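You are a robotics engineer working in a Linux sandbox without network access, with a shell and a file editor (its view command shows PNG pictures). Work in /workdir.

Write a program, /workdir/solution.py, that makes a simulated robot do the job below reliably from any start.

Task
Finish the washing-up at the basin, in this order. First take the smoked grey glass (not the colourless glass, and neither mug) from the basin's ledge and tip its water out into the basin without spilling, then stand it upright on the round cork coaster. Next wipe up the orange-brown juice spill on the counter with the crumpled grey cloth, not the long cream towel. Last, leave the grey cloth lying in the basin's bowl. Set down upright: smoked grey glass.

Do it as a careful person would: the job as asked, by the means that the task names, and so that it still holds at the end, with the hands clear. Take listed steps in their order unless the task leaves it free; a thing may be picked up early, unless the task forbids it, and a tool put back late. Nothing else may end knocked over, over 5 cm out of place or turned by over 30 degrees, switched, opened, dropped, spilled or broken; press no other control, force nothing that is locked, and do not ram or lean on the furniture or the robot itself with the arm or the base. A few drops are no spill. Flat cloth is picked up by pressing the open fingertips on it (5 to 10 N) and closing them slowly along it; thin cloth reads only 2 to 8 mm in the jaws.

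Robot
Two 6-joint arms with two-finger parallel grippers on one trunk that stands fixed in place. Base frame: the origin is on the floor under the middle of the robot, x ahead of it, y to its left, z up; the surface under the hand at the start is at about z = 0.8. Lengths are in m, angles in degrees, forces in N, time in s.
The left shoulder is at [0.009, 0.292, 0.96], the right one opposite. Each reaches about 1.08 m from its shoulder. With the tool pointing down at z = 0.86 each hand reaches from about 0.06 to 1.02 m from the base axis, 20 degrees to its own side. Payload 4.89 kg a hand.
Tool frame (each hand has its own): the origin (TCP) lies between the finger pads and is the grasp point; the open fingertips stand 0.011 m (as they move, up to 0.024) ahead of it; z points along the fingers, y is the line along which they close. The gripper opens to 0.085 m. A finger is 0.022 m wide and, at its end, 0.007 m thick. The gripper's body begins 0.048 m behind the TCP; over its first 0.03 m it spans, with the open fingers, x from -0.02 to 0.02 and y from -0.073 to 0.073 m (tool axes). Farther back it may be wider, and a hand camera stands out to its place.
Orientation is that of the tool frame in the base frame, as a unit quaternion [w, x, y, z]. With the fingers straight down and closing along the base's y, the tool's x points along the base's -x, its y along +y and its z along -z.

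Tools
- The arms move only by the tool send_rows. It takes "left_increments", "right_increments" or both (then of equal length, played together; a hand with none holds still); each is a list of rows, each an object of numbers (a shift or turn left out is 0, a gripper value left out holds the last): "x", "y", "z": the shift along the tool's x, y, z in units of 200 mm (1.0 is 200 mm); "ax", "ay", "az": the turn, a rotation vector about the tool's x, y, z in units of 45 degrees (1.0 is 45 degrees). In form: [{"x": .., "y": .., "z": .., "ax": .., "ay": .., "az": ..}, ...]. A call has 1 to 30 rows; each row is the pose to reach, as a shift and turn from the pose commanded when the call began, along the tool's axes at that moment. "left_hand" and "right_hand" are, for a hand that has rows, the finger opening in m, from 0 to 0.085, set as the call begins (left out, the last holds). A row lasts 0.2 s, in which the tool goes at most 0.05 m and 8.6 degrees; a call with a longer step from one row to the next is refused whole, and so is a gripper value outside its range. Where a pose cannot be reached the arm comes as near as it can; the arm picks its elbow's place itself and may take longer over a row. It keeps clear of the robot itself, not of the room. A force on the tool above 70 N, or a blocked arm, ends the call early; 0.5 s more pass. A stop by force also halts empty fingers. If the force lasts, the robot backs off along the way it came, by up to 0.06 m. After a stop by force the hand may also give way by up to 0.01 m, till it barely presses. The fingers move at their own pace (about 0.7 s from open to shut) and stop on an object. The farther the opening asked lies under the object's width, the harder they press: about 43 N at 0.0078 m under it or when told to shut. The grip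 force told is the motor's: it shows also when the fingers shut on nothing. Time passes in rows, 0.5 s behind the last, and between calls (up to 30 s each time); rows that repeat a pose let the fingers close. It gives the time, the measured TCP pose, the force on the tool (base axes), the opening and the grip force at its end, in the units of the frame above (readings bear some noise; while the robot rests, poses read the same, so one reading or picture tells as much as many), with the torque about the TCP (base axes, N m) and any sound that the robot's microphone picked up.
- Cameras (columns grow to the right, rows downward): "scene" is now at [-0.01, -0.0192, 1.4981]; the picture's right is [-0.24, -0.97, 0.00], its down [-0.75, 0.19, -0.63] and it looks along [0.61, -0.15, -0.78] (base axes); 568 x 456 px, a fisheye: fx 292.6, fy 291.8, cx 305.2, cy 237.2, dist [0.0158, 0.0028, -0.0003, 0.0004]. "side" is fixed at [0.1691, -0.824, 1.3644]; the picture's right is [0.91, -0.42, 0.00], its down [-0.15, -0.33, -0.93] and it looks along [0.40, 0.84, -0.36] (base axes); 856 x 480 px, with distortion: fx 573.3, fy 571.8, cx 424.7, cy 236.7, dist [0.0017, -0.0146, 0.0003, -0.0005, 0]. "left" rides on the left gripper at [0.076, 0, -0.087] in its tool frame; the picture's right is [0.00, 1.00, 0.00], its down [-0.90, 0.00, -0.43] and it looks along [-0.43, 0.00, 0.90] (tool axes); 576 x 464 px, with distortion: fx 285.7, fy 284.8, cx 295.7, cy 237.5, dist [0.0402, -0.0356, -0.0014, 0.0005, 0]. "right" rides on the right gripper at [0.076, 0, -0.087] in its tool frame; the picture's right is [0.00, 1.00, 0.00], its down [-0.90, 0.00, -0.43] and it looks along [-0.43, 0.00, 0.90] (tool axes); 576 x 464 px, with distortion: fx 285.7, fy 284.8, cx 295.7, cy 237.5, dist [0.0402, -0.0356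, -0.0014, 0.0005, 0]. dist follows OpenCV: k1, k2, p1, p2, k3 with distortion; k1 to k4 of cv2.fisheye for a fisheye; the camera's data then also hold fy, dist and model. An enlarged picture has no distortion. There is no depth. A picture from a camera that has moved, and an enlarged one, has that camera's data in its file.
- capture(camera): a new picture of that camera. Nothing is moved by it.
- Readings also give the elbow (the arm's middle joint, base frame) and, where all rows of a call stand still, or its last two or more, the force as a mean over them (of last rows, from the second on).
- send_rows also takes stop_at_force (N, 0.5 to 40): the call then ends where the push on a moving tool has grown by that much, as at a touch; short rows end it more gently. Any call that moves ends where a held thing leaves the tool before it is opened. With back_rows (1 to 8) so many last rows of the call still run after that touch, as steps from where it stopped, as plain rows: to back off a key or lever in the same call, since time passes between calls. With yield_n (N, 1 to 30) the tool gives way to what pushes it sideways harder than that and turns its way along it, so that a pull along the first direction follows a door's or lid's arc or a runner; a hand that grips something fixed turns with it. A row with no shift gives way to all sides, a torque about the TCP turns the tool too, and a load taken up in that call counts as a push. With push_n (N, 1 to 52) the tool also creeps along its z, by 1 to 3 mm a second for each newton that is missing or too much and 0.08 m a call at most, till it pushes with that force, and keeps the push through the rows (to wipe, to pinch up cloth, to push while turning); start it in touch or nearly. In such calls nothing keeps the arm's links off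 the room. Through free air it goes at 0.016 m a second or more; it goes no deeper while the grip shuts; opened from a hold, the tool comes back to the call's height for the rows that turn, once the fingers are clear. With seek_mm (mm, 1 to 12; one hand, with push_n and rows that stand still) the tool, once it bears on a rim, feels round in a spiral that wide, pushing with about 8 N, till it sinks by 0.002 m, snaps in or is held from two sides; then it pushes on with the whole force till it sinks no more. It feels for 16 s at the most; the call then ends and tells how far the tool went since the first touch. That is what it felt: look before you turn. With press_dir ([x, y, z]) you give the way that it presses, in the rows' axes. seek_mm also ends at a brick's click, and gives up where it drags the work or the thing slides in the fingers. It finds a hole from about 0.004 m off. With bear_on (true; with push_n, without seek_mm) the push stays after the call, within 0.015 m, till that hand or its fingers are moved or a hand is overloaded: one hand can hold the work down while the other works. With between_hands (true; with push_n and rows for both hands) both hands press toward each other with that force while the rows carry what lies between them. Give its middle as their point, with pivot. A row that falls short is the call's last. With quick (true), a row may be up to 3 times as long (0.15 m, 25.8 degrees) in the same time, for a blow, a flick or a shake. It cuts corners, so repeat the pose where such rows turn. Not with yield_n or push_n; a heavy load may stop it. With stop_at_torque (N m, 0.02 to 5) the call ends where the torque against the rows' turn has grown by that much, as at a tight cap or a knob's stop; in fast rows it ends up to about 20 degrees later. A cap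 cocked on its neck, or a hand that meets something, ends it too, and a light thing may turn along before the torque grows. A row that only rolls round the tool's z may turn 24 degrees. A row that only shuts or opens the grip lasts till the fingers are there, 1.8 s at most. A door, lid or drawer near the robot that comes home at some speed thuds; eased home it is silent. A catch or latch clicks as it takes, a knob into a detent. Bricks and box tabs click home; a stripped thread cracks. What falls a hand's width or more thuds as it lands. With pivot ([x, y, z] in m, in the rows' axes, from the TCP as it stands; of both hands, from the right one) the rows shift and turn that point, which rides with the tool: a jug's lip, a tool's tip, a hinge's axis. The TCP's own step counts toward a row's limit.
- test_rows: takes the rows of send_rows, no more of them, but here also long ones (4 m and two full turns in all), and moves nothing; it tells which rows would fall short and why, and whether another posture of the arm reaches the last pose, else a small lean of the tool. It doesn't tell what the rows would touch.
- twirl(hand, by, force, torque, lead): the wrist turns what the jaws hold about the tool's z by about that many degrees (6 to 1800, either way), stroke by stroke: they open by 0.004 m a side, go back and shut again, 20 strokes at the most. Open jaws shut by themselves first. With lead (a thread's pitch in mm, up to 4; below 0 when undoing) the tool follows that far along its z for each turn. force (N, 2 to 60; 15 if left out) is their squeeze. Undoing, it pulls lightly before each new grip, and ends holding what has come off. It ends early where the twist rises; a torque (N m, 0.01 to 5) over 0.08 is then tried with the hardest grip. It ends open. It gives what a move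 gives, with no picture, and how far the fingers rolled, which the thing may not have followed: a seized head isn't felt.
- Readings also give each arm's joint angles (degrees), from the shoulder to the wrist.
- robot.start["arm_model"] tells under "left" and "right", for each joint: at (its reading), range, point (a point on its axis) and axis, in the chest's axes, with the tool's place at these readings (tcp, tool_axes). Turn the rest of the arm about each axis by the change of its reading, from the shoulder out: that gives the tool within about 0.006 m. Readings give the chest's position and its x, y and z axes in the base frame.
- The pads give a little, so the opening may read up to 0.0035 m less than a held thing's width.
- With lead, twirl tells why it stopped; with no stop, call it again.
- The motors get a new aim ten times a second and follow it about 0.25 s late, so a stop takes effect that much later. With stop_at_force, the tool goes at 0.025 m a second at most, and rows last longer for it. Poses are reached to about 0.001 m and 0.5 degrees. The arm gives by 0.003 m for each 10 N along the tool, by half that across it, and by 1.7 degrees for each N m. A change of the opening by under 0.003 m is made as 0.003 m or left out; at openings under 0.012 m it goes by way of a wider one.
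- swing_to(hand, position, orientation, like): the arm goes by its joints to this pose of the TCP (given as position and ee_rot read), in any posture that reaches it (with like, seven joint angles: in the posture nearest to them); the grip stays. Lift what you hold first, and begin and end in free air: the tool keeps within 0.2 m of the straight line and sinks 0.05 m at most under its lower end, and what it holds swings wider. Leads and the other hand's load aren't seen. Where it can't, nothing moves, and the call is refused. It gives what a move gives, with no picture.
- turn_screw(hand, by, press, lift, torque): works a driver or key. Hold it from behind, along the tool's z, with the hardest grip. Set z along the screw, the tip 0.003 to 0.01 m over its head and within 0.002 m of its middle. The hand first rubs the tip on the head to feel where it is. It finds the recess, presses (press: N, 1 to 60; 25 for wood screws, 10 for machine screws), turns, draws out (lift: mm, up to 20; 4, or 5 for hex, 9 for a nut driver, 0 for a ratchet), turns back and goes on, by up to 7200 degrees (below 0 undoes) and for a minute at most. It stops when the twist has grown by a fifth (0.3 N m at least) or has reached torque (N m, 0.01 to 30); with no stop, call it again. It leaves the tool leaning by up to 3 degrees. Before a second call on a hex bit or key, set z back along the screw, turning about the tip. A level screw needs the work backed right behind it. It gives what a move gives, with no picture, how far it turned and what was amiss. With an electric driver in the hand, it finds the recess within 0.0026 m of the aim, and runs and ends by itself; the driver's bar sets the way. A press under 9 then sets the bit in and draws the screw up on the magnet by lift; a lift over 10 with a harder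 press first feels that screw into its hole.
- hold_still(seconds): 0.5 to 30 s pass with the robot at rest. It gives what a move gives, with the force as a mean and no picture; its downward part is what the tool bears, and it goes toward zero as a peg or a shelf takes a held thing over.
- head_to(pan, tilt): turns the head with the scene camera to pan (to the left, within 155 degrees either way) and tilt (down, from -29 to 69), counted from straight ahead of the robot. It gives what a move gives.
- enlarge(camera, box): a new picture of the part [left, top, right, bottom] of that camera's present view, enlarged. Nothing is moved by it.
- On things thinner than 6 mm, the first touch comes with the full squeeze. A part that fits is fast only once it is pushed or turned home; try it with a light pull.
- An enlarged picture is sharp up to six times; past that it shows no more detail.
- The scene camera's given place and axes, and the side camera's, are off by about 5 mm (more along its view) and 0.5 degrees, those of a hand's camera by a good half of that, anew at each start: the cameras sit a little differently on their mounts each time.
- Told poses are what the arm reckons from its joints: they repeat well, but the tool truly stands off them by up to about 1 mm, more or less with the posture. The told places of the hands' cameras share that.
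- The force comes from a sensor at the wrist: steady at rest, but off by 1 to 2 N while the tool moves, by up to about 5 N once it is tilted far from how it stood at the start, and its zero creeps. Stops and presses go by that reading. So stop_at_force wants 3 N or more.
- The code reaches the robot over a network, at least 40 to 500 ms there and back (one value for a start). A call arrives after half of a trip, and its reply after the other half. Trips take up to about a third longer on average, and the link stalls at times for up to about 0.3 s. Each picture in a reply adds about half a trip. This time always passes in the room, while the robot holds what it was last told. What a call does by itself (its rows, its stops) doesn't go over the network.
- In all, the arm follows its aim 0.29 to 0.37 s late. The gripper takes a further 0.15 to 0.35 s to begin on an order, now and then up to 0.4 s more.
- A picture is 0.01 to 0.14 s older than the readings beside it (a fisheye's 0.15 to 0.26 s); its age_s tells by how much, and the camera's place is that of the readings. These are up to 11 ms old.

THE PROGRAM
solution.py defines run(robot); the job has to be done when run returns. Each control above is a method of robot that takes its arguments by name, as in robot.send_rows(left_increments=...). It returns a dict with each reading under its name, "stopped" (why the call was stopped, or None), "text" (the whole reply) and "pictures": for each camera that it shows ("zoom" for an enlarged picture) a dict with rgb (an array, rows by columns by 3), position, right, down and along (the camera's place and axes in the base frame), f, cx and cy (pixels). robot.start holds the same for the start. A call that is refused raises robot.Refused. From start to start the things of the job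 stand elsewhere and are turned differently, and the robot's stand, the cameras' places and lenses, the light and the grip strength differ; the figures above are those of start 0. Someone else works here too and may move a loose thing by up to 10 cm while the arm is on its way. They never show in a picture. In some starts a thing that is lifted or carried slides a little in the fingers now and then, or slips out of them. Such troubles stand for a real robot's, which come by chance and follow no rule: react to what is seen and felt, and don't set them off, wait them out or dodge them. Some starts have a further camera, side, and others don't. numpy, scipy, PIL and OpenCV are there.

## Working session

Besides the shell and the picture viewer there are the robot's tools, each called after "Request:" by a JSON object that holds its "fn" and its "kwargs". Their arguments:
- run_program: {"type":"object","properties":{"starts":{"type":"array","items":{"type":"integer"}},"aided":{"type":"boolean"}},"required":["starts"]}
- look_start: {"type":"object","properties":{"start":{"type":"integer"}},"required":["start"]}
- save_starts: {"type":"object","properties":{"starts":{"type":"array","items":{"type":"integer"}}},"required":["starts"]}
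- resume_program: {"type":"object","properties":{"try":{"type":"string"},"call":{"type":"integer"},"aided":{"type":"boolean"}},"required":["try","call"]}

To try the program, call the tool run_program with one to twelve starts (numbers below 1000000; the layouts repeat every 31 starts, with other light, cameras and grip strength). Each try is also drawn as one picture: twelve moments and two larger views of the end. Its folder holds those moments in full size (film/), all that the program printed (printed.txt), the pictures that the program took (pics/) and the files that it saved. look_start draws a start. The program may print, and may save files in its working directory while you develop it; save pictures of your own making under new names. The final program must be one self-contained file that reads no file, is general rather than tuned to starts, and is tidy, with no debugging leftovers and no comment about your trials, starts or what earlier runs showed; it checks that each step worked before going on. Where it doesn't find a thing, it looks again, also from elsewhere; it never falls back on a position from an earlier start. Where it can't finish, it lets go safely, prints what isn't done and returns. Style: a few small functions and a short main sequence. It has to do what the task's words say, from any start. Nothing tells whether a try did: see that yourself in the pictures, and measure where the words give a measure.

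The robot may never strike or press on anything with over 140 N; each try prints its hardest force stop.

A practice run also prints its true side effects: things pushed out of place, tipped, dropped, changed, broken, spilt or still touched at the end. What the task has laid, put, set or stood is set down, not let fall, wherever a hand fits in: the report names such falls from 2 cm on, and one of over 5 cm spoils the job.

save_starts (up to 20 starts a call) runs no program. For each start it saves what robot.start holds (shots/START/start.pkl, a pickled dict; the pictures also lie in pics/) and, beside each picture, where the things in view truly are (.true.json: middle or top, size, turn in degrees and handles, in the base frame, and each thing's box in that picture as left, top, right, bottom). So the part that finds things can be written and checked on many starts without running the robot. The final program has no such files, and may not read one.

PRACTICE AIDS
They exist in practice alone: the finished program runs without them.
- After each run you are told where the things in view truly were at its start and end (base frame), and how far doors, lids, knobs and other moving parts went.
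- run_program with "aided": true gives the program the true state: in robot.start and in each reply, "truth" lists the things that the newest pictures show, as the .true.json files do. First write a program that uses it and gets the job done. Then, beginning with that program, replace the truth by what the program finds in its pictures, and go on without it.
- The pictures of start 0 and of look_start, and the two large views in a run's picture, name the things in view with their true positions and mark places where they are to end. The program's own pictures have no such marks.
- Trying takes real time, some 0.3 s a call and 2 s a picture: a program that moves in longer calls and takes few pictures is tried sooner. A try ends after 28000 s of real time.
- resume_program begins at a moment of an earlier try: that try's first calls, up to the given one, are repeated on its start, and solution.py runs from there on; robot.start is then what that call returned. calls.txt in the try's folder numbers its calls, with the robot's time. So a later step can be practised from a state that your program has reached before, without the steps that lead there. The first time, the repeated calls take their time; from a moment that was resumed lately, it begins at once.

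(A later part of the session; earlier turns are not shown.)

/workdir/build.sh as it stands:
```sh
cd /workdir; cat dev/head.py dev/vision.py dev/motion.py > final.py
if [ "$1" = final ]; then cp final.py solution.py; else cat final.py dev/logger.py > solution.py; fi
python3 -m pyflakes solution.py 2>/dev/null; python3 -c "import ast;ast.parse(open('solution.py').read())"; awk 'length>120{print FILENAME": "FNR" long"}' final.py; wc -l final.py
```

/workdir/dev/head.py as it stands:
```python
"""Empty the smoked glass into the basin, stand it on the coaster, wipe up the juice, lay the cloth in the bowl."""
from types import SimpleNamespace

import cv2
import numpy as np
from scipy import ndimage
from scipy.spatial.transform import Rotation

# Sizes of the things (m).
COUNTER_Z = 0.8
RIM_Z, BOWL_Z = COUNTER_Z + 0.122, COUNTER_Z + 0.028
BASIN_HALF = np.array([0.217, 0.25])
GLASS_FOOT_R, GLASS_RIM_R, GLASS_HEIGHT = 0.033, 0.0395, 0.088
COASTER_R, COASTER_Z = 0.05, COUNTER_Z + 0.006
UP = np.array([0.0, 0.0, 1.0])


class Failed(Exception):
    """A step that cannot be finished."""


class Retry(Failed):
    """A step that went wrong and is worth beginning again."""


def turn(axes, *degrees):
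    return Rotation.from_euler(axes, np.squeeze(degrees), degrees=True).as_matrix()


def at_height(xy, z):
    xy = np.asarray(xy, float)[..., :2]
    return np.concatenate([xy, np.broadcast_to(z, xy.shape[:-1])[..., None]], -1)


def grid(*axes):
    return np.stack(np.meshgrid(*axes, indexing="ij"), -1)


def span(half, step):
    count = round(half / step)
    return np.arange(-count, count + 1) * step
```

Request:
{"fn": "run_program", "kwargs": {"starts": [0,1,4,5,7,9,11,13,14], "aided": true}}

```text
start 0: the program ran to its end; ended at 211 s after 105 calls; force stops 0; side effects: none; picture: runs/008_start0/film.png
truly, at the start (base frame, m): smoked glass middle [1.004, -0.125, 0.966], turned -90.0 degrees; basin middle [0.831, 0.05, 0.861], turned -90.0 degrees; coaster middle [0.376, 0.332, 0.803], turned 151.0 degrees; cleaning cloth middle [0.685, -0.332, 0.815], its own corners [[0.628, -0.324, 0.822], [0.712, -0.346, 0.834], [0.745, -0.263, 0.804], [0.665, -0.257, 0.813]], 41% lying open; basin bowl top [0.795, 0.05, 0.828], turned -90.0 degrees
truly, at the end (base frame, m): smoked glass middle [0.374, 0.338, 0.85], turned -37.0 degrees; basin middle [0.831, 0.05, 0.861], turned -90.0 degrees; coaster middle [0.375, 0.332, 0.803], turned 152.0 degrees; cleaning cloth middle [0.803, -0.007, 0.848], its own corners [[0.814, -0.054, 0.831], [0.842, -0.057, 0.872], [0.843, 0.03, 0.846], [0.752, -0.011, 0.832]], 33% lying open; basin bowl top [0.795, 0.05, 0.828], turned -90.0 degrees; dish soap pump middle [0.839, -0.558, 0.968], slid to -0.0 (shut 0.0, open 0.014)
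truly, parts that move: dish soap pump slides from 0 (shut) to 14 (open) mm: -0 at the start, -0 to -0 on the way, -0 at the end; tap lever turns from 0 (shut) to 24 (open) degrees: -0 at the start, -0 to -0 on the way, -0 at the end; tap heat collar turns from -45 (shut) to 45 (open) degrees: -33 at the start, -33 to -33 on the way, -33 at the end; pop-up plug slides from 0 (shut) to 11 (open) mm: -0 at the start, -0 to -0 on the way, -0 at the end; top left vanity drawer slides from 0 (shut) to 465 (open) mm: 0 at the start, 0 to 0 on the way, 0 at the end; second left vanity drawer slides from 0 (shut) to 465 (open) mm: 0 at the start, 0 to 0 on the way, 0 at the end; hand wash pump slides from 0 (shut) to 14 (open) mm: -0 at the start, -0 to -0 on the way, -0 at the end; top right vanity drawer slides from 0 (shut) to 465 (open) mm: 0 at the start, 0 to 0 on the way, 0 at the end
FAULT coaster_edge
!! 38 Retry the glass does not stand on the coaster

start 1: the program ran to its end; ended at 231 s after 105 calls; force stops 0; side effects: none; picture: runs/008_start1/film.png
truly, at the start (base frame, m): smoked glass middle [1.004, -0.025, 0.966], turned -90.0 degrees; basin middle [0.831, 0.15, 0.861], turned -90.0 degrees; coaster middle [0.279, 0.306, 0.803], turned -27.0 degrees; cleaning cloth middle [0.685, -0.232, 0.815], its own corners [[0.628, -0.224, 0.822], [0.712, -0.246, 0.834], [0.746, -0.163, 0.804], [0.665, -0.157, 0.813]], 41% lying open; basin bowl top [0.795, 0.15, 0.828], turned -90.0 degrees
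truly, at the end (base frame, m): smoked glass middle [0.28, 0.311, 0.85], turned -40.0 degrees; basin middle [0.831, 0.15, 0.861], turned -90.0 degrees; coaster middle [0.279, 0.306, 0.803], turned -27.0 degrees; cleaning cloth middle [0.787, 0.105, 0.846], its own corners [[0.78, -0.01, 0.831], [0.827, 0.102, 0.878], [0.788, 0.156, 0.831], [0.767, 0.137, 0.831]], 39% lying open; basin bowl top [0.795, 0.15, 0.828], turned -90.0 degrees; dish soap pump middle [0.839, -0.458, 0.968], slid to -0.0 (shut 0.0, open 0.014); dish soap bottle middle [0.841, -0.462, 0.874], turned -152.0 degrees
truly, parts that move: dish soap pump slides from 0 (shut) to 14 (open) mm: -0 at the start, -0 to -0 on the way, -0 at the end; tap lever turns from 0 (shut) to 24 (open) degrees: -0 at the start, -0 to -0 on the way, -0 at the end; tap heat collar turns from -45 (shut) to 45 (open) degrees: -33 at the start, -33 to -33 on the way, -33 at the end; pop-up plug slides from 0 (shut) to 11 (open) mm: -0 at the start, -0 to -0 on the way, -0 at the end; hand wash pump slides from 0 (shut) to 14 (open) mm: -0 at the start, -0 to -0 on the way, -0 at the end; top left vanity drawer slides from 0 (shut) to 465 (open) mm: 0 at the start, 0 to 0 on the way, 0 at the end; top right vanity drawer slides from 0 (shut) to 465 (open) mm: 0 at the start, 0 to 0 on the way, 0 at the end; second right vanity drawer slides from 0 (shut) to 465 (open) mm: 0 at the start, 0 to 0 on the way, 0 at the end
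FAULT coaster_off
!! 38 Retry the glass does not stand on the coaster

start 4: the program ran to its end; ended at 232 s after 99 calls; force stops 0; side effects: none; picture: runs/008_start4/film.png
truly, at the start (base frame, m): smoked glass middle [0.997, -0.115, 0.966], turned 167.0 degrees; basin middle [0.831, 0.1, 0.861], turned -90.0 degrees; coaster middle [0.335, 0.181, 0.803], turned 178.0 degrees; cleaning cloth middle [0.685, -0.282, 0.815], its own corners [[0.628, -0.274, 0.822], [0.712, -0.296, 0.834], [0.746, -0.213, 0.804], [0.665, -0.207, 0.813]], 41% lying open; basin bowl top [0.795, 0.1, 0.828], turned -90.0 degrees
truly, at the end (base frame, m): smoked glass middle [0.334, 0.179, 0.85], turned -140.0 degrees; basin middle [0.831, 0.1, 0.861], turned -90.0 degrees; coaster middle [0.335, 0.181, 0.803], turned 178.0 degrees; cleaning cloth middle [0.803, 0.048, 0.847], its own corners [[0.831, -0.048, 0.831], [0.874, -0.021, 0.831], [0.787, 0.084, 0.831], [0.745, 0.055, 0.83]], 35% lying open; basin bowl top [0.795, 0.1, 0.828], turned -90.0 degrees; dish soap pump middle [0.839, -0.508, 0.968], slid to -0.0 (shut 0.0, open 0.014); dish soap bottle middle [0.841, -0.512, 0.874], turned -152.0 degrees
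truly, parts that move: dish soap pump slides from 0 (shut) to 14 (open) mm: -0 at the start, -0 to -0 on the way, -0 at the end; tap lever turns from 0 (shut) to 24 (open) degrees: -0 at the start, -0 to -0 on the way, -0 at the end; tap heat collar turns from -45 (shut) to 45 (open) degrees: -33 at the start, -33 to -33 on the way, -33 at the end; hand wash pump slides from 0 (shut) to 14 (open) mm: -0 at the start, -0 to -0 on the way, -0 at the end; pop-up plug slides from 0 (shut) to 11 (open) mm: -0 at the start, -0 to -0 on the way, -0 at the end; top left vanity drawer slides from 0 (shut) to 465 (open) mm: 0 at the start, 0 to 0 on the way, 0 at the end; top right vanity drawer slides from 0 (shut) to 465 (open) mm: 0 at the start, 0 to 0 on the way, 0 at the end; second right vanity drawer slides from 0 (shut) to 465 (open) mm: 0 at the start, 0 to 0 on the way, 0 at the end
FAULT glass_drop
!! 21 Retry the glass is not in the fingers

start 5: the program ran to its end; ended at 211 s after 109 calls; force stops 0; side effects: none; picture: runs/008_start5/film.png
truly, at the start (base frame, m): smoked glass middle [0.999, -0.055, 0.966], turned -39.0 degrees; basin middle [0.831, 0.15, 0.861], turned -90.0 degrees; coaster middle [0.272, 0.21, 0.803], turned 163.0 degrees; cleaning cloth middle [0.685, -0.232, 0.815], its own corners [[0.628, -0.224, 0.822], [0.712, -0.246, 0.834], [0.746, -0.163, 0.804], [0.665, -0.157, 0.813]], 41% lying open; basin bowl top [0.795, 0.15, 0.828], turned -90.0 degrees
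truly, at the end (base frame, m): smoked glass middle [0.272, 0.214, 0.85], turned 11.0 degrees; basin middle [0.831, 0.15, 0.861], turned -90.0 degrees; coaster middle [0.272, 0.21, 0.803], turned 163.0 degrees; cleaning cloth middle [0.764, 0.097, 0.845], its own corners [[0.795, 0.034, 0.831], [0.815, 0.083, 0.835], [0.825, 0.186, 0.831], [0.759, 0.149, 0.835]], 34% lying open; basin bowl top [0.795, 0.15, 0.828], turned -90.0 degrees; dish soap pump middle [0.839, -0.458, 0.968], slid to -0.0 (shut 0.0, open 0.014); dish soap bottle middle [0.841, -0.462, 0.874], turned -152.0 degrees
truly, parts that move: dish soap pump slides from 0 (shut) to 14 (open) mm: -0 at the start, -0 to -0 on the way, -0 at the end; tap lever turns from 0 (shut) to 24 (open) degrees: -0 at the start, -0 to -0 on the way, -0 at the end; tap heat collar turns from -45 (shut) to 45 (open) degrees: -33 at the start, -33 to -33 on the way, -33 at the end; pop-up plug slides from 0 (shut) to 11 (open) mm: -0 at the start, -0 to -0 on the way, -0 at the end; hand wash pump slides from 0 (shut) to 14 (open) mm: -0 at the start, -0 to -0 on the way, -0 at the end; top right vanity drawer slides from 0 (shut) to 465 (open) mm: 0 at the start, 0 to 0 on the way, 0 at the end; second right vanity drawer slides from 0 (shut) to 465 (open) mm: 0 at the start, 0 to 0 on the way, 0 at the end; third right vanity drawer slides from 0 (shut) to 465 (open) mm: 0 at the start, 0 to 0 on the way, 0 at the end
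FAULT cloth_carry
!! 61 Retry the cloth is not in the fingers

start 7: the program ran to its end; ended at 239 s after 117 calls; force stops 0; side effects: none; picture: runs/008_start7/film.png
truly, at the start (base frame, m): smoked glass middle [1.004, -0.075, 0.966], turned -90.0 degrees; basin middle [0.831, 0.1, 0.861], turned -90.0 degrees; coaster middle [0.413, 0.366, 0.803], turned -120.0 degrees; cleaning cloth middle [0.685, -0.282, 0.815], its own corners [[0.628, -0.274, 0.822], [0.712, -0.296, 0.834], [0.746, -0.213, 0.804], [0.665, -0.207, 0.813]], 41% lying open; basin bowl top [0.795, 0.1, 0.828], turned -90.0 degrees
truly, at the end (base frame, m): smoked glass middle [0.411, 0.363, 0.85], turned -37.0 degrees; basin middle [0.831, 0.1, 0.861], turned -90.0 degrees; coaster middle [0.413, 0.366, 0.803], turned -120.0 degrees; cleaning cloth middle [0.791, 0.046, 0.849], its own corners [[0.813, -0.029, 0.833], [0.827, 0.035, 0.882], [0.8, 0.085, 0.831], [0.76, 0.063, 0.831]], 30% lying open; basin bowl top [0.795, 0.1, 0.828], turned -90.0 degrees; dish soap pump middle [0.839, -0.508, 0.968], slid to -0.0 (shut 0.0, open 0.014); dish soap bottle middle [0.841, -0.512, 0.874], turned -152.0 degrees
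truly, parts that move: dish soap pump slides from 0 (shut) to 14 (open) mm: -0 at the start, -0 to -0 on the way, -0 at the end; tap lever turns from 0 (shut) to 24 (open) degrees: -0 at the start, -0 to -0 on the way, -0 at the end; tap heat collar turns from -45 (shut) to 45 (open) degrees: -33 at the start, -33 to -33 on the way, -33 at the end; pop-up plug slides from 0 (shut) to 11 (open) mm: -0 at the start, -0 to -0 on the way, -0 at the end; hand wash pump slides from 0 (shut) to 14 (open) mm: -0 at the start, -0 to -0 on the way, -0 at the end; top left vanity drawer slides from 0 (shut) to 465 (open) mm: 0 at the start, 0 to 0 on the way, 0 at the end; second left vanity drawer slides from 0 (shut) to 465 (open) mm: 0 at the start, 0 to 0 on the way, 0 at the end; top right vanity drawer slides from 0 (shut) to 465 (open) mm: 0 at the start, 0 to 0 on the way, 0 at the end
FAULT cloth_wipe
!! 69 Retry the cloth is not in the fingers

start 9: the program ran to its end; ended at 173 s after 90 calls; force stops 0; side effects: none; picture: runs/008_start9/film.png
truly, at the start (base frame, m): smoked glass middle [0.983, -0.008, 0.966], turned -81.0 degrees; basin middle [0.831, 0.2, 0.861], turned -90.0 degrees; coaster middle [0.308, 0.352, 0.803], turned -109.0 degrees; cleaning cloth middle [0.685, -0.182, 0.815], its own corners [[0.628, -0.174, 0.822], [0.712, -0.196, 0.834], [0.746, -0.113, 0.804], [0.665, -0.107, 0.813]], 41% lying open; basin bowl top [0.795, 0.2, 0.828], turned -90.0 degrees
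truly, at the end (base frame, m): smoked glass middle [0.311, 0.348, 0.85], turned -32.0 degrees; basin middle [0.831, 0.2, 0.861], turned -90.0 degrees; coaster middle [0.308, 0.352, 0.803], turned -109.0 degrees; cleaning cloth middle [0.778, 0.162, 0.839], its own corners [[0.777, 0.036, 0.831], [0.884, 0.108, 0.832], [0.77, 0.29, 0.831], [0.709, 0.211, 0.833]], 57% lying open; basin bowl top [0.795, 0.2, 0.828], turned -90.0 degrees; dish soap pump middle [0.839, -0.408, 0.968], slid to -0.0 (shut 0.0, open 0.014); dish soap bottle middle [0.841, -0.412, 0.874], turned -152.0 degrees
truly, parts that move: dish soap pump slides from 0 (shut) to 14 (open) mm: -0 at the start, -0 to -0 on the way, -0 at the end; hand wash pump slides from 0 (shut) to 14 (open) mm: -0 at the start, -0 to -0 on the way, -0 at the end; tap lever turns from 0 (shut) to 24 (open) degrees: -0 at the start, -0 to -0 on the way, -0 at the end; tap heat collar turns from -45 (shut) to 45 (open) degrees: -33 at the start, -33 to -33 on the way, -33 at the end; pop-up plug slides from 0 (shut) to 11 (open) mm: -0 at the start, -0 to -0 on the way, -0 at the end; top left vanity drawer slides from 0 (shut) to 465 (open) mm: 0 at the start, 0 to 0 on the way, 0 at the end; top right vanity drawer slides from 0 (shut) to 465 (open) mm: 0 at the start, 0 to 0 on the way, 0 at the end; second right vanity drawer slides from 0 (shut) to 465 (open) mm: 0 at the start, 0 to 0 on the way, 0 at the end
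FAULT cloth_bowl
!! 84 Retry the cloth is not in the fingers

start 11: the program ran to its end; ended at 191 s after 92 calls; force stops 0; side effects: none; picture: runs/008_start11/film.png
truly, at the start (base frame, m): smoked glass middle [0.978, -0.062, 0.966], turned -18.0 degrees; basin middle [0.831, 0.15, 0.861], turned -90.0 degrees; coaster middle [0.353, 0.111, 0.803], turned -178.0 degrees; cleaning cloth middle [0.685, -0.232, 0.815], its own corners [[0.628, -0.224, 0.822], [0.712, -0.246, 0.834], [0.746, -0.163, 0.804], [0.665, -0.157, 0.813]], 41% lying open; basin bowl top [0.795, 0.15, 0.828], turned -90.0 degrees
truly, at the end (base frame, m): smoked glass middle [0.358, 0.106, 0.85], turned 16.0 degrees; basin middle [0.831, 0.15, 0.861], turned -90.0 degrees; coaster middle [0.353, 0.111, 0.803], turned -178.0 degrees; cleaning cloth middle [0.787, 0.082, 0.847], its own corners [[0.799, 0.027, 0.831], [0.848, 0.022, 0.832], [0.759, 0.108, 0.831], [0.739, 0.082, 0.831]], 32% lying open; basin bowl top [0.795, 0.15, 0.828], turned -90.0 degrees; dish soap pump middle [0.839, -0.458, 0.968], slid to -0.0 (shut 0.0, open 0.014); dish soap bottle middle [0.841, -0.462, 0.874], turned -152.0 degrees
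truly, parts that move: dish soap pump slides from 0 (shut) to 14 (open) mm: -0 at the start, -0 to -0 on the way, -0 at the end; hand wash pump slides from 0 (shut) to 14 (open) mm: -0 at the start, -0 to -0 on the way, -0 at the end; tap lever turns from 0 (shut) to 24 (open) degrees: -0 at the start, -0 to -0 on the way, -0 at the end; tap heat collar turns from -45 (shut) to 45 (open) degrees: -33 at the start, -33 to -33 on the way, -33 at the end; pop-up plug slides from 0 (shut) to 11 (open) mm: -0 at the start, -0 to -0 on the way, -0 at the end; top right vanity drawer slides from 0 (shut) to 465 (open) mm: 0 at the start, 0 to 0 on the way, 0 at the end; second right vanity drawer slides from 0 (shut) to 465 (open) mm: 0 at the start, 0 to 0 on the way, 0 at the end; third right vanity drawer slides from 0 (shut) to 465 (open) mm: 0 at the start, 0 to 0 on the way, 0 at the end
FAULT offsets

start 13: the program ran to its end; ended at 96 s after 54 calls; force stops 0; side effects: none; picture: runs/008_start13/film.png
truly, at the start (base frame, m): smoked glass middle [1.004, -0.025, 0.966], turned -90.0 degrees; basin middle [0.831, 0.15, 0.861], turned -90.0 degrees; coaster middle [0.457, 0.037, 0.803], turned -137.0 degrees; cleaning cloth middle [0.685, -0.232, 0.815], its own corners [[0.628, -0.224, 0.822], [0.712, -0.246, 0.834], [0.746, -0.163, 0.804], [0.665, -0.157, 0.813]], 41% lying open; basin bowl top [0.795, 0.15, 0.828], turned -90.0 degrees
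truly, at the end (base frame, m): smoked glass middle [1.003, -0.023, 0.966], turned -85.0 degrees; basin middle [0.831, 0.15, 0.861], turned -90.0 degrees; coaster middle [0.457, 0.037, 0.803], turned -137.0 degrees; cleaning cloth middle [0.685, -0.232, 0.815], its own corners [[0.628, -0.224, 0.822], [0.712, -0.246, 0.834], [0.746, -0.163, 0.804], [0.665, -0.157, 0.813]], 41% lying open; basin bowl top [0.795, 0.15, 0.828], turned -90.0 degrees; mug middle [0.979, 0.076, 0.966], turned 164.0 degrees; tap heat collar middle [1.0, 0.145, 1.082], turned to -33.0 degrees (shut -45.0, open 45.0); tap lever middle [0.965, 0.168, 1.103], turned to -0.0 degrees (shut 0.0, open 24.0); mug middle [0.997, 0.213, 0.966], turned -40.0 degrees; pop-up plug middle [0.84, 0.15, 0.839], slid to -0.0 (shut 0.0, open 0.011); clear glass middle [0.987, 0.313, 0.965], turned -90.0 degrees; sponge cloth middle [1.008, -0.435, 1.19], its own corners [[1.005, -0.366, 1.156], [1.001, -0.485, 1.14], [1.009, -0.501, 1.157], [1.014, -0.384, 1.14]], 17% lying open; hand wash pump middle [0.961, -0.465, 0.968], slid to -0.0 (shut 0.0, open 0.014); dish soap pump middle [0.839, -0.458, 0.968], slid to -0.0 (shut 0.0, open 0.014); tray middle [0.921, -0.405, 0.808], turned -90.0 degrees; balm pot middle [1.024, -0.489, 1.114], turned -90.0 degrees
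truly, parts that move: dish soap pump slides from 0 (shut) to 14 (open) mm: -0 at the start, -0 to -0 on the way, -0 at the end; tap lever turns from 0 (shut) to 24 (open) degrees: -0 at the start, -0 to -0 on the way, -0 at the end; tap heat collar turns from -45 (shut) to 45 (open) degrees: -33 at the start, -33 to -33 on the way, -33 at the end; pop-up plug slides from 0 (shut) to 11 (open) mm: -0 at the start, -0 to -0 on the way, -0 at the end; hand wash pump slides from 0 (shut) to 14 (open) mm: -0 at the start, -0 to -0 on the way, -0 at the end
FAULT no_coaster
!! 45 Failed the coaster was not found
Not done: stand the glass on the coaster; wipe up the juice; lay the cloth in the bowl (the coaster was not found).

start 14: the program ran to its end; ended at 273 s after 133 calls; force stops 0; side effects: none; picture: runs/008_start14/film.png
truly, at the start (base frame, m): smoked glass middle [0.965, -0.07, 0.966], turned 178.0 degrees; basin middle [0.831, 0.15, 0.861], turned -90.0 degrees; coaster middle [0.352, 0.364, 0.803], turned 151.0 degrees; cleaning cloth middle [0.685, -0.232, 0.815], its own corners [[0.628, -0.224, 0.822], [0.712, -0.246, 0.834], [0.746, -0.163, 0.804], [0.665, -0.157, 0.813]], 41% lying open; basin bowl top [0.795, 0.15, 0.828], turned -90.0 degrees
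truly, at the end (base frame, m): smoked glass middle [0.352, 0.355, 0.85], turned -134.0 degrees; basin middle [0.831, 0.15, 0.861], turned -90.0 degrees; coaster middle [0.352, 0.364, 0.803], turned 151.0 degrees; cleaning cloth middle [0.691, -0.223, 0.817], its own corners [[0.639, -0.31, 0.803], [0.714, -0.247, 0.852], [0.692, -0.188, 0.802], [0.686, -0.189, 0.805]], 32% lying open; basin bowl top [0.795, 0.15, 0.828], turned -90.0 degrees; dish soap pump middle [0.839, -0.458, 0.968], slid to -0.0 (shut 0.0, open 0.014); dish soap bottle middle [0.841, -0.462, 0.874], turned -152.0 degrees; hand wash pump middle [0.961, -0.465, 0.968], slid to -0.0 (shut 0.0, open 0.014); tray middle [0.921, -0.405, 0.808], turned -90.0 degrees; hand wash bottle middle [0.969, -0.464, 0.874], turned -86.0 degrees; mug middle [0.979, 0.076, 0.966], turned 164.0 degrees
truly, parts that move: dish soap pump slides from 0 (shut) to 14 (open) mm: -0 at the start, -0 to -0 on the way, -0 at the end; tap lever turns from 0 (shut) to 24 (open) degrees: -0 at the start, -0 to -0 on the way, -0 at the end; tap heat collar turns from -45 (shut) to 45 (open) degrees: -33 at the start, -33 to -33 on the way, -33 at the end; hand wash pump slides from 0 (shut) to 14 (open) mm: -0 at the start, -0 to -0 on the way, -0 at the end; pop-up plug slides from 0 (shut) to 11 (open) mm: -0 at the start, -0 to -0 on the way, -0 at the end; top left vanity drawer slides from 0 (shut) to 465 (open) mm: 0 at the start, 0 to 0 on the way, 0 at the end; second left vanity drawer slides from 0 (shut) to 465 (open) mm: 0 at the start, 0 to 0 on the way, 0 at the end; top right vanity drawer slides from 0 (shut) to 465 (open) mm: 0 at the start, 0 to 0 on the way, 0 at the end
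FAULT juice_stays
!! 124 Failed juice is left on the counter
Not done: wipe up the juice; lay the cloth in the bowl (juice is left on the counter).
```

```bash
cd /workdir && sh build.sh && python3 -c "
print([31*k+l for k,l in zip(range(103,4000,317),(23,24,25,28,29,30,16,18,27,1,4,5))])"
```

```text
646 final.py
[3216, 13044, 22872, 32702, 42530, 52358, 62171, 72000, 81836, 91637, 101467, 111295]
```

Request:
{"fn": "run_program", "kwargs": {"starts": [3216,13044,22872,32702,42530,52358,62171,72000,81836,91637,101467,111295]}}

```text
start 3216: the program ran to its end; ended at 198 s after 90 calls; force stops 0; side effects: none; picture: runs/009_start3216/film.png
truly, at the start (base frame, m): smoked glass middle [0.973, -0.064, 0.966], turned 94.0 degrees; basin middle [0.831, 0.15, 0.861], turned -90.0 degrees; coaster middle [0.411, 0.233, 0.803], turned -171.0 degrees; cleaning cloth middle [0.685, -0.232, 0.815], its own corners [[0.628, -0.224, 0.822], [0.712, -0.246, 0.834], [0.746, -0.163, 0.804], [0.665, -0.157, 0.813]], 41% lying open; basin bowl top [0.795, 0.15, 0.828], turned -90.0 degrees
truly, at the end (base frame, m): smoked glass middle [0.41, 0.229, 0.85], turned 137.0 degrees; basin middle [0.831, 0.15, 0.861], turned -90.0 degrees; coaster middle [0.411, 0.233, 0.803], turned -171.0 degrees; cleaning cloth middle [0.801, 0.086, 0.847], its own corners [[0.802, 0.019, 0.833], [0.844, 0.076, 0.885], [0.788, 0.146, 0.831], [0.765, 0.104, 0.832]], 30% lying open; basin bowl top [0.795, 0.15, 0.828], turned -90.0 degrees; dish soap pump middle [0.839, -0.458, 0.968], slid to -0.0 (shut 0.0, open 0.014); dish soap bottle middle [0.841, -0.462, 0.874], turned -152.0 degrees
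truly, parts that move: dish soap pump slides from 0 (shut) to 14 (open) mm: -0 at the start, -0 to -0 on the way, -0 at the end; tap lever turns from 0 (shut) to 24 (open) degrees: -0 at the start, -0 to -0 on the way, -0 at the end; tap heat collar turns from -45 (shut) to 45 (open) degrees: -33 at the start, -33 to -33 on the way, -33 at the end; hand wash pump slides from 0 (shut) to 14 (open) mm: -0 at the start, -0 to -0 on the way, -0 at the end; pop-up plug slides from 0 (shut) to 11 (open) mm: -0 at the start, -0 to -0 on the way, -0 at the end; top left vanity drawer slides from 0 (shut) to 465 (open) mm: 0 at the start, 0 to 0 on the way, 0 at the end; top right vanity drawer slides from 0 (shut) to 465 (open) mm: 0 at the start, 0 to 0 on the way, 0 at the end; second right vanity drawer slides from 0 (shut) to 465 (open) mm: 0 at the start, 0 to 0 on the way, 0 at the end

start 13044: the program ran to its end; ended at 194 s after 90 calls; force stops 0; side effects: none; picture: runs/009_start13044/film.png
truly, at the start (base frame, m): smoked glass middle [1.004, -0.025, 0.966], turned -90.0 degrees; basin middle [0.831, 0.15, 0.861], turned -90.0 degrees; coaster middle [0.395, 0.117, 0.803], turned 20.0 degrees; cleaning cloth middle [0.685, -0.232, 0.815], its own corners [[0.628, -0.224, 0.822], [0.712, -0.246, 0.834], [0.746, -0.163, 0.804], [0.665, -0.157, 0.813]], 41% lying open; basin bowl top [0.795, 0.15, 0.828], turned -90.0 degrees
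truly, at the end (base frame, m): smoked glass middle [0.398, 0.118, 0.85], turned -51.0 degrees; basin middle [0.831, 0.15, 0.861], turned -90.0 degrees; coaster middle [0.395, 0.117, 0.803], turned 20.0 degrees; cleaning cloth middle [0.815, 0.104, 0.847], its own corners [[0.819, 0.021, 0.831], [0.846, 0.107, 0.875], [0.876, 0.169, 0.831], [0.763, 0.112, 0.834]], 35% lying open; basin bowl top [0.795, 0.15, 0.828], turned -90.0 degrees; dish soap pump middle [0.839, -0.458, 0.968], slid to -0.0 (shut 0.0, open 0.014); dish soap bottle middle [0.841, -0.462, 0.874], turned -152.0 degrees
truly, parts that move: dish soap pump slides from 0 (shut) to 14 (open) mm: -0 at the start, -0 to -0 on the way, -0 at the end; tap lever turns from 0 (shut) to 24 (open) degrees: -0 at the start, -0 to -0 on the way, -0 at the end; tap heat collar turns from -45 (shut) to 45 (open) degrees: -33 at the start, -33 to -33 on the way, -33 at the end; pop-up plug slides from 0 (shut) to 11 (open) mm: -0 at the start, -0 to -0 on the way, -0 at the end; hand wash pump slides from 0 (shut) to 14 (open) mm: -0 at the start, -0 to -0 on the way, -0 at the end; top right vanity drawer slides from 0 (shut) to 465 (open) mm: 0 at the start, 0 to 0 on the way, 0 at the end; second right vanity drawer slides from 0 (shut) to 465 (open) mm: 0 at the start, 0 to 0 on the way, 0 at the end; third right vanity drawer slides from 0 (shut) to 465 (open) mm: 0 at the start, 0 to 0 on the way, 0 at the end

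start 22872: the program ran to its end; ended at 193 s after 90 calls; force stops 0; side effects: none; picture: runs/009_start22872/film.png
truly, at the start (base frame, m): smoked glass middle [0.99, -0.067, 0.966], turned -8.0 degrees; basin middle [0.831, 0.15, 0.861], turned -90.0 degrees; coaster middle [0.366, 0.346, 0.803], turned -4.0 degrees; cleaning cloth middle [0.685, -0.232, 0.815], its own corners [[0.628, -0.224, 0.822], [0.712, -0.246, 0.834], [0.746, -0.163, 0.804], [0.665, -0.157, 0.813]], 41% lying open; basin bowl top [0.795, 0.15, 0.828], turned -90.0 degrees
truly, at the end (base frame, m): smoked glass middle [0.367, 0.353, 0.85], turned 43.0 degrees; basin middle [0.831, 0.15, 0.861], turned -90.0 degrees; coaster middle [0.366, 0.346, 0.803], turned -4.0 degrees; cleaning cloth middle [0.803, 0.094, 0.845], its own corners [[0.778, -0.028, 0.831], [0.83, 0.089, 0.879], [0.828, 0.158, 0.853], [0.76, 0.14, 0.831]], 40% lying open; basin bowl top [0.795, 0.15, 0.828], turned -90.0 degrees; dish soap pump middle [0.839, -0.458, 0.968], slid to -0.0 (shut 0.0, open 0.014); dish soap bottle middle [0.841, -0.462, 0.874], turned -152.0 degrees
truly, parts that move: dish soap pump slides from 0 (shut) to 14 (open) mm: -0 at the start, -0 to -0 on the way, -0 at the end; tap lever turns from 0 (shut) to 24 (open) degrees: -0 at the start, -0 to -0 on the way, -0 at the end; tap heat collar turns from -45 (shut) to 45 (open) degrees: -33 at the start, -33 to -33 on the way, -33 at the end; hand wash pump slides from 0 (shut) to 14 (open) mm: -0 at the start, -0 to -0 on the way, -0 at the end; pop-up plug slides from 0 (shut) to 11 (open) mm: -0 at the start, -0 to -0 on the way, -0 at the end; top left vanity drawer slides from 0 (shut) to 465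 (open) mm: 0 at the start, 0 to 0 on the way, 0 at the end; second left vanity drawer slides from 0 (shut) to 465 (open) mm: 0 at the start, 0 to 0 on the way, 0 at the end; top right vanity drawer slides from 0 (shut) to 465 (open) mm: 0 at the start, 0 to 0 on the way, 0 at the end

start 32702: the program ran to its end; ended at 217 s after 90 calls; force stops 0; side effects: none; picture: runs/009_start32702/film.png
truly, at the start (base frame, m): smoked glass middle [0.975, -0.055, 0.966], turned 22.0 degrees; basin middle [0.831, 0.15, 0.861], turned -90.0 degrees; coaster middle [0.431, 0.376, 0.803], turned -76.0 degrees; cleaning cloth middle [0.685, -0.232, 0.815], its own corners [[0.628, -0.224, 0.822], [0.712, -0.246, 0.834], [0.746, -0.163, 0.804], [0.665, -0.157, 0.813]], 41% lying open; basin bowl top [0.795, 0.15, 0.828], turned -90.0 degrees
truly, at the end (base frame, m): smoked glass middle [0.427, 0.376, 0.85], turned 66.0 degrees; basin middle [0.831, 0.15, 0.861], turned -90.0 degrees; coaster middle [0.431, 0.376, 0.803], turned -76.0 degrees; cleaning cloth middle [0.807, 0.103, 0.846], its own corners [[0.806, -0.007, 0.831], [0.835, 0.099, 0.879], [0.825, 0.144, 0.855], [0.744, 0.134, 0.836]], 39% lying open; basin bowl top [0.795, 0.15, 0.828], turned -90.0 degrees; dish soap pump middle [0.839, -0.458, 0.968], slid to -0.0 (shut 0.0, open 0.014); dish soap bottle middle [0.841, -0.462, 0.874], turned -152.0 degrees
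truly, parts that move: dish soap pump slides from 0 (shut) to 14 (open) mm: -0 at the start, -0 to -0 on the way, -0 at the end; tap lever turns from 0 (shut) to 24 (open) degrees: -0 at the start, -0 to -0 on the way, -0 at the end; tap heat collar turns from -45 (shut) to 45 (open) degrees: -33 at the start, -33 to -33 on the way, -33 at the end; hand wash pump slides from 0 (shut) to 14 (open) mm: -0 at the start, -0 to -0 on the way, -0 at the end; pop-up plug slides from 0 (shut) to 11 (open) mm: -0 at the start, -0 to -0 on the way, -0 at the end; top left vanity drawer slides from 0 (shut) to 465 (open) mm: 0 at the start, 0 to 0 on the way, 0 at the end; second left vanity drawer slides from 0 (shut) to 465 (open) mm: 0 at the start, 0 to 0 on the way, 0 at the end; top right vanity drawer slides from 0 (shut) to 465 (open) mm: 0 at the start, 0 to 0 on the way, 0 at the end

start 42530: the program ran to its end; ended at 188 s after 90 calls; force stops 0; side effects: none; picture: runs/009_start42530/film.png
truly, at the start (base frame, m): smoked glass middle [0.976, -0.059, 0.966], turned -86.0 degrees; basin middle [0.831, 0.15, 0.861], turned -90.0 degrees; coaster middle [0.413, 0.192, 0.803], turned -132.0 degrees; cleaning cloth middle [0.685, -0.232, 0.815], its own corners [[0.628, -0.224, 0.822], [0.712, -0.246, 0.834], [0.746, -0.163, 0.804], [0.665, -0.157, 0.813]], 41% lying open; basin bowl top [0.795, 0.15, 0.828], turned -90.0 degrees
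truly, at the end (base frame, m): smoked glass middle [0.411, 0.191, 0.85], turned -44.0 degrees; basin middle [0.831, 0.15, 0.861], turned -90.0 degrees; coaster middle [0.413, 0.192, 0.803], turned -132.0 degrees; cleaning cloth middle [0.778, 0.103, 0.846], its own corners [[0.775, 0.047, 0.832], [0.84, 0.037, 0.832], [0.74, 0.149, 0.837], [0.729, 0.118, 0.831]], 34% lying open; basin bowl top [0.795, 0.15, 0.828], turned -90.0 degrees; dish soap pump middle [0.839, -0.458, 0.968], slid to -0.0 (shut 0.0, open 0.014); dish soap bottle middle [0.841, -0.462, 0.874], turned -152.0 degrees
truly, parts that move: dish soap pump slides from 0 (shut) to 14 (open) mm: -0 at the start, -0 to -0 on the way, -0 at the end; tap lever turns from 0 (shut) to 24 (open) degrees: -0 at the start, -0 to -0 on the way, -0 at the end; tap heat collar turns from -45 (shut) to 45 (open) degrees: -33 at the start, -33 to -33 on the way, -33 at the end; hand wash pump slides from 0 (shut) to 14 (open) mm: -0 at the start, -0 to -0 on the way, -0 at the end; pop-up plug slides from 0 (shut) to 11 (open) mm: -0 at the start, -0 to -0 on the way, -0 at the end; top right vanity drawer slides from 0 (shut) to 465 (open) mm: 0 at the start, 0 to 0 on the way, 0 at the end; second right vanity drawer slides from 0 (shut) to 465 (open) mm: 0 at the start, 0 to 0 on the way, 0 at the end; third right vanity drawer slides from 0 (shut) to 465 (open) mm: 0 at the start, 0 to 0 on the way, 0 at the end

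start 52358: the program ran to its end; ended at 183 s after 90 calls; force stops 0; side effects: none; picture: runs/009_start52358/film.png
truly, at the start (base frame, m): smoked glass middle [1.004, 0.025, 0.966], turned -90.0 degrees; basin middle [0.831, 0.2, 0.861], turned -90.0 degrees; coaster middle [0.35, 0.127, 0.803], turned -111.0 degrees; cleaning cloth middle [0.685, -0.182, 0.815], its own corners [[0.628, -0.174, 0.822], [0.712, -0.196, 0.834], [0.746, -0.113, 0.804], [0.665, -0.107, 0.813]], 41% lying open; basin bowl top [0.795, 0.2, 0.828], turned -90.0 degrees
truly, at the end (base frame, m): smoked glass middle [0.351, 0.124, 0.85], turned -45.0 degrees; basin middle [0.831, 0.2, 0.861], turned -90.0 degrees; coaster middle [0.35, 0.127, 0.803], turned -111.0 degrees; cleaning cloth middle [0.801, 0.168, 0.846], its own corners [[0.802, 0.092, 0.831], [0.834, 0.16, 0.879], [0.798, 0.226, 0.831], [0.786, 0.22, 0.842]], 33% lying open; basin bowl top [0.795, 0.2, 0.828], turned -90.0 degrees; dish soap pump middle [0.839, -0.408, 0.968], slid to -0.0 (shut 0.0, open 0.014); dish soap bottle middle [0.841, -0.412, 0.874], turned -152.0 degrees
truly, parts that move: dish soap pump slides from 0 (shut) to 14 (open) mm: -0 at the start, -0 to -0 on the way, -0 at the end; hand wash pump slides from 0 (shut) to 14 (open) mm: -0 at the start, -0 to -0 on the way, -0 at the end; tap lever turns from 0 (shut) to 24 (open) degrees: -0 at the start, -0 to -0 on the way, -0 at the end; tap heat collar turns from -45 (shut) to 45 (open) degrees: -33 at the start, -33 to -33 on the way, -33 at the end; pop-up plug slides from 0 (shut) to 11 (open) mm: -0 at the start, -0 to -0 on the way, -0 at the end; top right vanity drawer slides from 0 (shut) to 465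 (open) mm: 0 at the start, 0 to 0 on the way, 0 at the end; second right vanity drawer slides from 0 (shut) to 465 (open) mm: 0 at the start, 0 to 0 on the way, 0 at the end; third right vanity drawer slides from 0 (shut) to 465 (open) mm: 0 at the start, 0 to 0 on the way, 0 at the end

start 62171: the program ran to its end; ended at 198 s after 90 calls; force stops 0; side effects: none; picture: runs/009_start62171/film.png
truly, at the start (base frame, m): smoked glass middle [1.004, -0.025, 0.966], turned -90.0 degrees; basin middle [0.831, 0.15, 0.861], turned -90.0 degrees; coaster middle [0.326, 0.491, 0.803], turned 31.0 degrees; cleaning cloth middle [0.685, -0.232, 0.815], its own corners [[0.628, -0.224, 0.822], [0.712, -0.246, 0.834], [0.746, -0.163, 0.804], [0.665, -0.157, 0.813]], 41% lying open; basin bowl top [0.795, 0.15, 0.828], turned -90.0 degrees
truly, at the end (base frame, m): smoked glass middle [0.323, 0.492, 0.85], turned -29.0 degrees; basin middle [0.831, 0.15, 0.861], turned -90.0 degrees; coaster middle [0.326, 0.491, 0.803], turned 31.0 degrees; cleaning cloth middle [0.803, 0.106, 0.846], its own corners [[0.806, 0.007, 0.831], [0.841, 0.098, 0.882], [0.78, 0.132, 0.836], [0.76, 0.111, 0.831]], 34% lying open; basin bowl top [0.795, 0.15, 0.828], turned -90.0 degrees; dish soap pump middle [0.839, -0.458, 0.968], slid to -0.0 (shut 0.0, open 0.014); dish soap bottle middle [0.841, -0.462, 0.874], turned -152.0 degrees
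truly, parts that move: dish soap pump slides from 0 (shut) to 14 (open) mm: -0 at the start, -0 to -0 on the way, -0 at the end; tap lever turns from 0 (shut) to 24 (open) degrees: -0 at the start, -0 to -0 on the way, -0 at the end; tap heat collar turns from -45 (shut) to 45 (open) degrees: -33 at the start, -33 to -33 on the way, -33 at the end; pop-up plug slides from 0 (shut) to 11 (open) mm: -0 at the start, -0 to -0 on the way, -0 at the end; hand wash pump slides from 0 (shut) to 14 (open) mm: -0 at the start, -0 to -0 on the way, -0 at the end; top left vanity drawer slides from 0 (shut) to 465 (open) mm: 0 at the start, 0 to 0 on the way, 0 at the end; second left vanity drawer slides from 0 (shut) to 465 (open) mm: 0 at the start, 0 to 0 on the way, 0 at the end; top right vanity drawer slides from 0 (shut) to 465 (open) mm: 0 at the start, 0 to 0 on the way, 0 at the end

start 72000: the program ran to its end; ended at 213 s after 90 calls; force stops 0; side effects: none; picture: runs/009_start72000/film.png
truly, at the start (base frame, m): smoked glass middle [1.004, 0.025, 0.966], turned -90.0 degrees; basin middle [0.831, 0.2, 0.861], turned -90.0 degrees; coaster middle [0.385, 0.125, 0.803], turned 3.0 degrees; cleaning cloth middle [0.685, -0.182, 0.815], its own corners [[0.628, -0.174, 0.822], [0.712, -0.196, 0.834], [0.746, -0.113, 0.804], [0.665, -0.107, 0.813]], 41% lying open; basin bowl top [0.795, 0.2, 0.828], turned -90.0 degrees
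truly, at the end (base frame, m): smoked glass middle [0.386, 0.129, 0.85], turned -56.0 degrees; basin middle [0.831, 0.2, 0.861], turned -90.0 degrees; coaster middle [0.385, 0.125, 0.803], turned 2.0 degrees; cleaning cloth middle [0.79, 0.149, 0.848], its own corners [[0.763, 0.034, 0.831], [0.81, 0.153, 0.882], [0.843, 0.211, 0.846], [0.74, 0.172, 0.83]], 32% lying open; basin bowl top [0.795, 0.2, 0.828], turned -90.0 degrees; dish soap pump middle [0.839, -0.408, 0.968], slid to -0.0 (shut 0.0, open 0.014); dish soap bottle middle [0.841, -0.412, 0.874], turned -152.0 degrees
truly, parts that move: dish soap pump slides from 0 (shut) to 14 (open) mm: -0 at the start, -0 to -0 on the way, -0 at the end; hand wash pump slides from 0 (shut) to 14 (open) mm: -0 at the start, -0 to -0 on the way, -0 at the end; tap lever turns from 0 (shut) to 24 (open) degrees: -0 at the start, -0 to -0 on the way, -0 at the end; tap heat collar turns from -45 (shut) to 45 (open) degrees: -33 at the start, -33 to -33 on the way, -33 at the end; pop-up plug slides from 0 (shut) to 11 (open) mm: -0 at the start, -0 to -0 on the way, -0 at the end; top right vanity drawer slides from 0 (shut) to 465 (open) mm: 0 at the start, 0 to 0 on the way, 0 at the end; second right vanity drawer slides from 0 (shut) to 465 (open) mm: 0 at the start, 0 to 0 on the way, 0 at the end; third right vanity drawer slides from 0 (shut) to 465 (open) mm: 0 at the start, 0 to 0 on the way, 0 at the end

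start 81836: the program ran to its end; ended at 192 s after 90 calls; force stops 0; side effects: none; picture: runs/009_start81836/film.png
truly, at the start (base frame, m): smoked glass middle [1.004, 0.025, 0.966], turned -90.0 degrees; basin middle [0.831, 0.2, 0.861], turned -90.0 degrees; coaster middle [0.338, 0.339, 0.803], turned 161.0 degrees; cleaning cloth middle [0.685, -0.182, 0.815], its own corners [[0.628, -0.174, 0.822], [0.712, -0.196, 0.834], [0.746, -0.113, 0.804], [0.665, -0.107, 0.813]], 41% lying open; basin bowl top [0.795, 0.2, 0.828], turned -90.0 degrees
truly, at the end (base frame, m): smoked glass middle [0.339, 0.345, 0.85], turned -44.0 degrees; basin middle [0.831, 0.2, 0.861], turned -90.0 degrees; coaster middle [0.338, 0.339, 0.803], turned 161.0 degrees; cleaning cloth middle [0.79, 0.143, 0.847], its own corners [[0.79, 0.064, 0.831], [0.813, 0.139, 0.882], [0.839, 0.182, 0.848], [0.738, 0.157, 0.831]], 33% lying open; basin bowl top [0.795, 0.2, 0.828], turned -90.0 degrees; dish soap pump middle [0.839, -0.408, 0.968], slid to -0.0 (shut 0.0, open 0.014); dish soap bottle middle [0.841, -0.412, 0.874], turned -152.0 degrees
truly, parts that move: dish soap pump slides from 0 (shut) to 14 (open) mm: -0 at the start, -0 to -0 on the way, -0 at the end; hand wash pump slides from 0 (shut) to 14 (open) mm: -0 at the start, -0 to -0 on the way, -0 at the end; tap lever turns from 0 (shut) to 24 (open) degrees: -0 at the start, -0 to -0 on the way, -0 at the end; tap heat collar turns from -45 (shut) to 45 (open) degrees: -33 at the start, -33 to -33 on the way, -33 at the end; pop-up plug slides from 0 (shut) to 11 (open) mm: -0 at the start, -0 to -0 on the way, -0 at the end; top right vanity drawer slides from 0 (shut) to 465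 (open) mm: 0 at the start, 0 to 0 on the way, 0 at the end; second right vanity drawer slides from 0 (shut) to 465 (open) mm: 0 at the start, 0 to 0 on the way, 0 at the end; third right vanity drawer slides from 0 (shut) to 465 (open) mm: 0 at the start, 0 to 0 on the way, 0 at the end

start 91637: the program ran to its end; ended at 196 s after 90 calls; force stops 0; side effects: none; picture: runs/009_start91637/film.png
truly, at the start (base frame, m): smoked glass middle [1.004, -0.025, 0.966], turned -90.0 degrees; basin middle [0.831, 0.15, 0.861], turned -90.0 degrees; coaster middle [0.279, 0.306, 0.803], turned -27.0 degrees; cleaning cloth middle [0.685, -0.232, 0.815], its own corners [[0.628, -0.224, 0.822], [0.712, -0.246, 0.834], [0.746, -0.163, 0.804], [0.665, -0.157, 0.813]], 41% lying open; basin bowl top [0.795, 0.15, 0.828], turned -90.0 degrees
truly, at the end (base frame, m): smoked glass middle [0.278, 0.308, 0.85], turned -39.0 degrees; basin middle [0.831, 0.15, 0.861], turned -90.0 degrees; coaster middle [0.279, 0.306, 0.803], turned -27.0 degrees; cleaning cloth middle [0.795, 0.097, 0.847], its own corners [[0.805, 0.04, 0.831], [0.861, 0.033, 0.832], [0.764, 0.126, 0.842], [0.754, 0.121, 0.831]], 34% lying open; basin bowl top [0.795, 0.15, 0.828], turned -90.0 degrees; dish soap pump middle [0.839, -0.458, 0.968], slid to -0.0 (shut 0.0, open 0.014); dish soap bottle middle [0.841, -0.462, 0.874], turned -152.0 degrees
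truly, parts that move: dish soap pump slides from 0 (shut) to 14 (open) mm: -0 at the start, -0 to -0 on the way, -0 at the end; tap lever turns from 0 (shut) to 24 (open) degrees: -0 at the start, -0 to -0 on the way, -0 at the end; tap heat collar turns from -45 (shut) to 45 (open) degrees: -33 at the start, -33 to -33 on the way, -33 at the end; pop-up plug slides from 0 (shut) to 11 (open) mm: -0 at the start, -0 to -0 on the way, -0 at the end; hand wash pump slides from 0 (shut) to 14 (open) mm: -0 at the start, -0 to -0 on the way, -0 at the end; top left vanity drawer slides from 0 (shut) to 465 (open) mm: 0 at the start, 0 to 0 on the way, 0 at the end; top right vanity drawer slides from 0 (shut) to 465 (open) mm: 0 at the start, 0 to 0 on the way, 0 at the end; second right vanity drawer slides from 0 (shut) to 465 (open) mm: 0 at the start, 0 to 0 on the way, 0 at the end

start 101467: the program ran to its end; ended at 244 s after 95 calls; force stops 0; side effects: none; picture: runs/009_start101467/film.png
truly, at the start (base frame, m): smoked glass middle [0.997, -0.115, 0.966], turned 168.0 degrees; basin middle [0.831, 0.1, 0.861], turned -90.0 degrees; coaster middle [0.335, 0.181, 0.803], turned 178.0 degrees; cleaning cloth middle [0.685, -0.282, 0.815], its own corners [[0.628, -0.274, 0.822], [0.712, -0.296, 0.834], [0.746, -0.213, 0.804], [0.665, -0.207, 0.813]], 41% lying open; basin bowl top [0.795, 0.1, 0.828], turned -90.0 degrees
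truly, at the end (base frame, m): smoked glass middle [0.331, 0.181, 0.85], turned -140.0 degrees; basin middle [0.831, 0.1, 0.861], turned -90.0 degrees; coaster middle [0.335, 0.181, 0.803], turned 178.0 degrees; cleaning cloth middle [0.788, 0.05, 0.846], its own corners [[0.812, -0.004, 0.831], [0.856, -0.006, 0.832], [0.764, 0.078, 0.842], [0.75, 0.059, 0.833]], 34% lying open; basin bowl top [0.795, 0.1, 0.828], turned -90.0 degrees; dish soap pump middle [0.839, -0.508, 0.968], slid to -0.0 (shut 0.0, open 0.014); dish soap bottle middle [0.841, -0.512, 0.874], turned -152.0 degrees
truly, parts that move: dish soap pump slides from 0 (shut) to 14 (open) mm: -0 at the start, -0 to -0 on the way, -0 at the end; tap lever turns from 0 (shut) to 24 (open) degrees: -0 at the start, -0 to -0 on the way, -0 at the end; tap heat collar turns from -45 (shut) to 45 (open) degrees: -33 at the start, -33 to -33 on the way, -33 at the end; hand wash pump slides from 0 (shut) to 14 (open) mm: -0 at the start, -0 to -0 on the way, -0 at the end; pop-up plug slides from 0 (shut) to 11 (open) mm: -0 at the start, -0 to -0 on the way, -0 at the end; top left vanity drawer slides from 0 (shut) to 465 (open) mm: 0 at the start, 0 to 0 on the way, 0 at the end; top right vanity drawer slides from 0 (shut) to 465 (open) mm: 0 at the start, 0 to 0 on the way, 0 at the end; second right vanity drawer slides from 0 (shut) to 465 (open) mm: 0 at the start, 0 to 0 on the way, 0 at the end

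start 111295: the program ran to its end; ended at 195 s after 90 calls; force stops 0; side effects: none; picture: runs/009_start111295/film.png
truly, at the start (base frame, m): smoked glass middle [0.999, -0.055, 0.966], turned -39.0 degrees; basin middle [0.831, 0.15, 0.861], turned -90.0 degrees; coaster middle [0.272, 0.21, 0.803], turned 164.0 degrees; cleaning cloth middle [0.685, -0.232, 0.815], its own corners [[0.628, -0.224, 0.822], [0.712, -0.246, 0.834], [0.746, -0.163, 0.804], [0.665, -0.157, 0.813]], 41% lying open; basin bowl top [0.795, 0.15, 0.828], turned -90.0 degrees
truly, at the end (base frame, m): smoked glass middle [0.273, 0.208, 0.85], turned 10.0 degrees; basin middle [0.831, 0.15, 0.861], turned -90.0 degrees; coaster middle [0.272, 0.21, 0.803], turned 163.0 degrees; cleaning cloth middle [0.781, 0.107, 0.847], its own corners [[0.783, 0.007, 0.831], [0.811, 0.099, 0.88], [0.783, 0.139, 0.832], [0.725, 0.112, 0.832]], 34% lying open; basin bowl top [0.795, 0.15, 0.828], turned -90.0 degrees; dish soap pump middle [0.839, -0.458, 0.968], slid to -0.0 (shut 0.0, open 0.014); dish soap bottle middle [0.841, -0.462, 0.874], turned -152.0 degrees
truly, parts that move: dish soap pump slides from 0 (shut) to 14 (open) mm: -0 at the start, -0 to -0 on the way, -0 at the end; tap lever turns from 0 (shut) to 24 (open) degrees: -0 at the start, -0 to -0 on the way, -0 at the end; tap heat collar turns from -45 (shut) to 45 (open) degrees: -33 at the start, -33 to -33 on the way, -33 at the end; hand wash pump slides from 0 (shut) to 14 (open) mm: -0 at the start, -0 to -0 on the way, -0 at the end; pop-up plug slides from 0 (shut) to 11 (open) mm: -0 at the start, -0 to -0 on the way, -0 at the end; top right vanity drawer slides from 0 (shut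) to 465 (open) mm: 0 at the start, 0 to 0 on the way, 0 at the end; second right vanity drawer slides from 0 (shut) to 465 (open) mm: 0 at the start, 0 to 0 on the way, 0 at the end; third right vanity drawer slides from 0 (shut) to 465 (open) mm: 0 at the start, 0 to 0 on the way, 0 at the end
```

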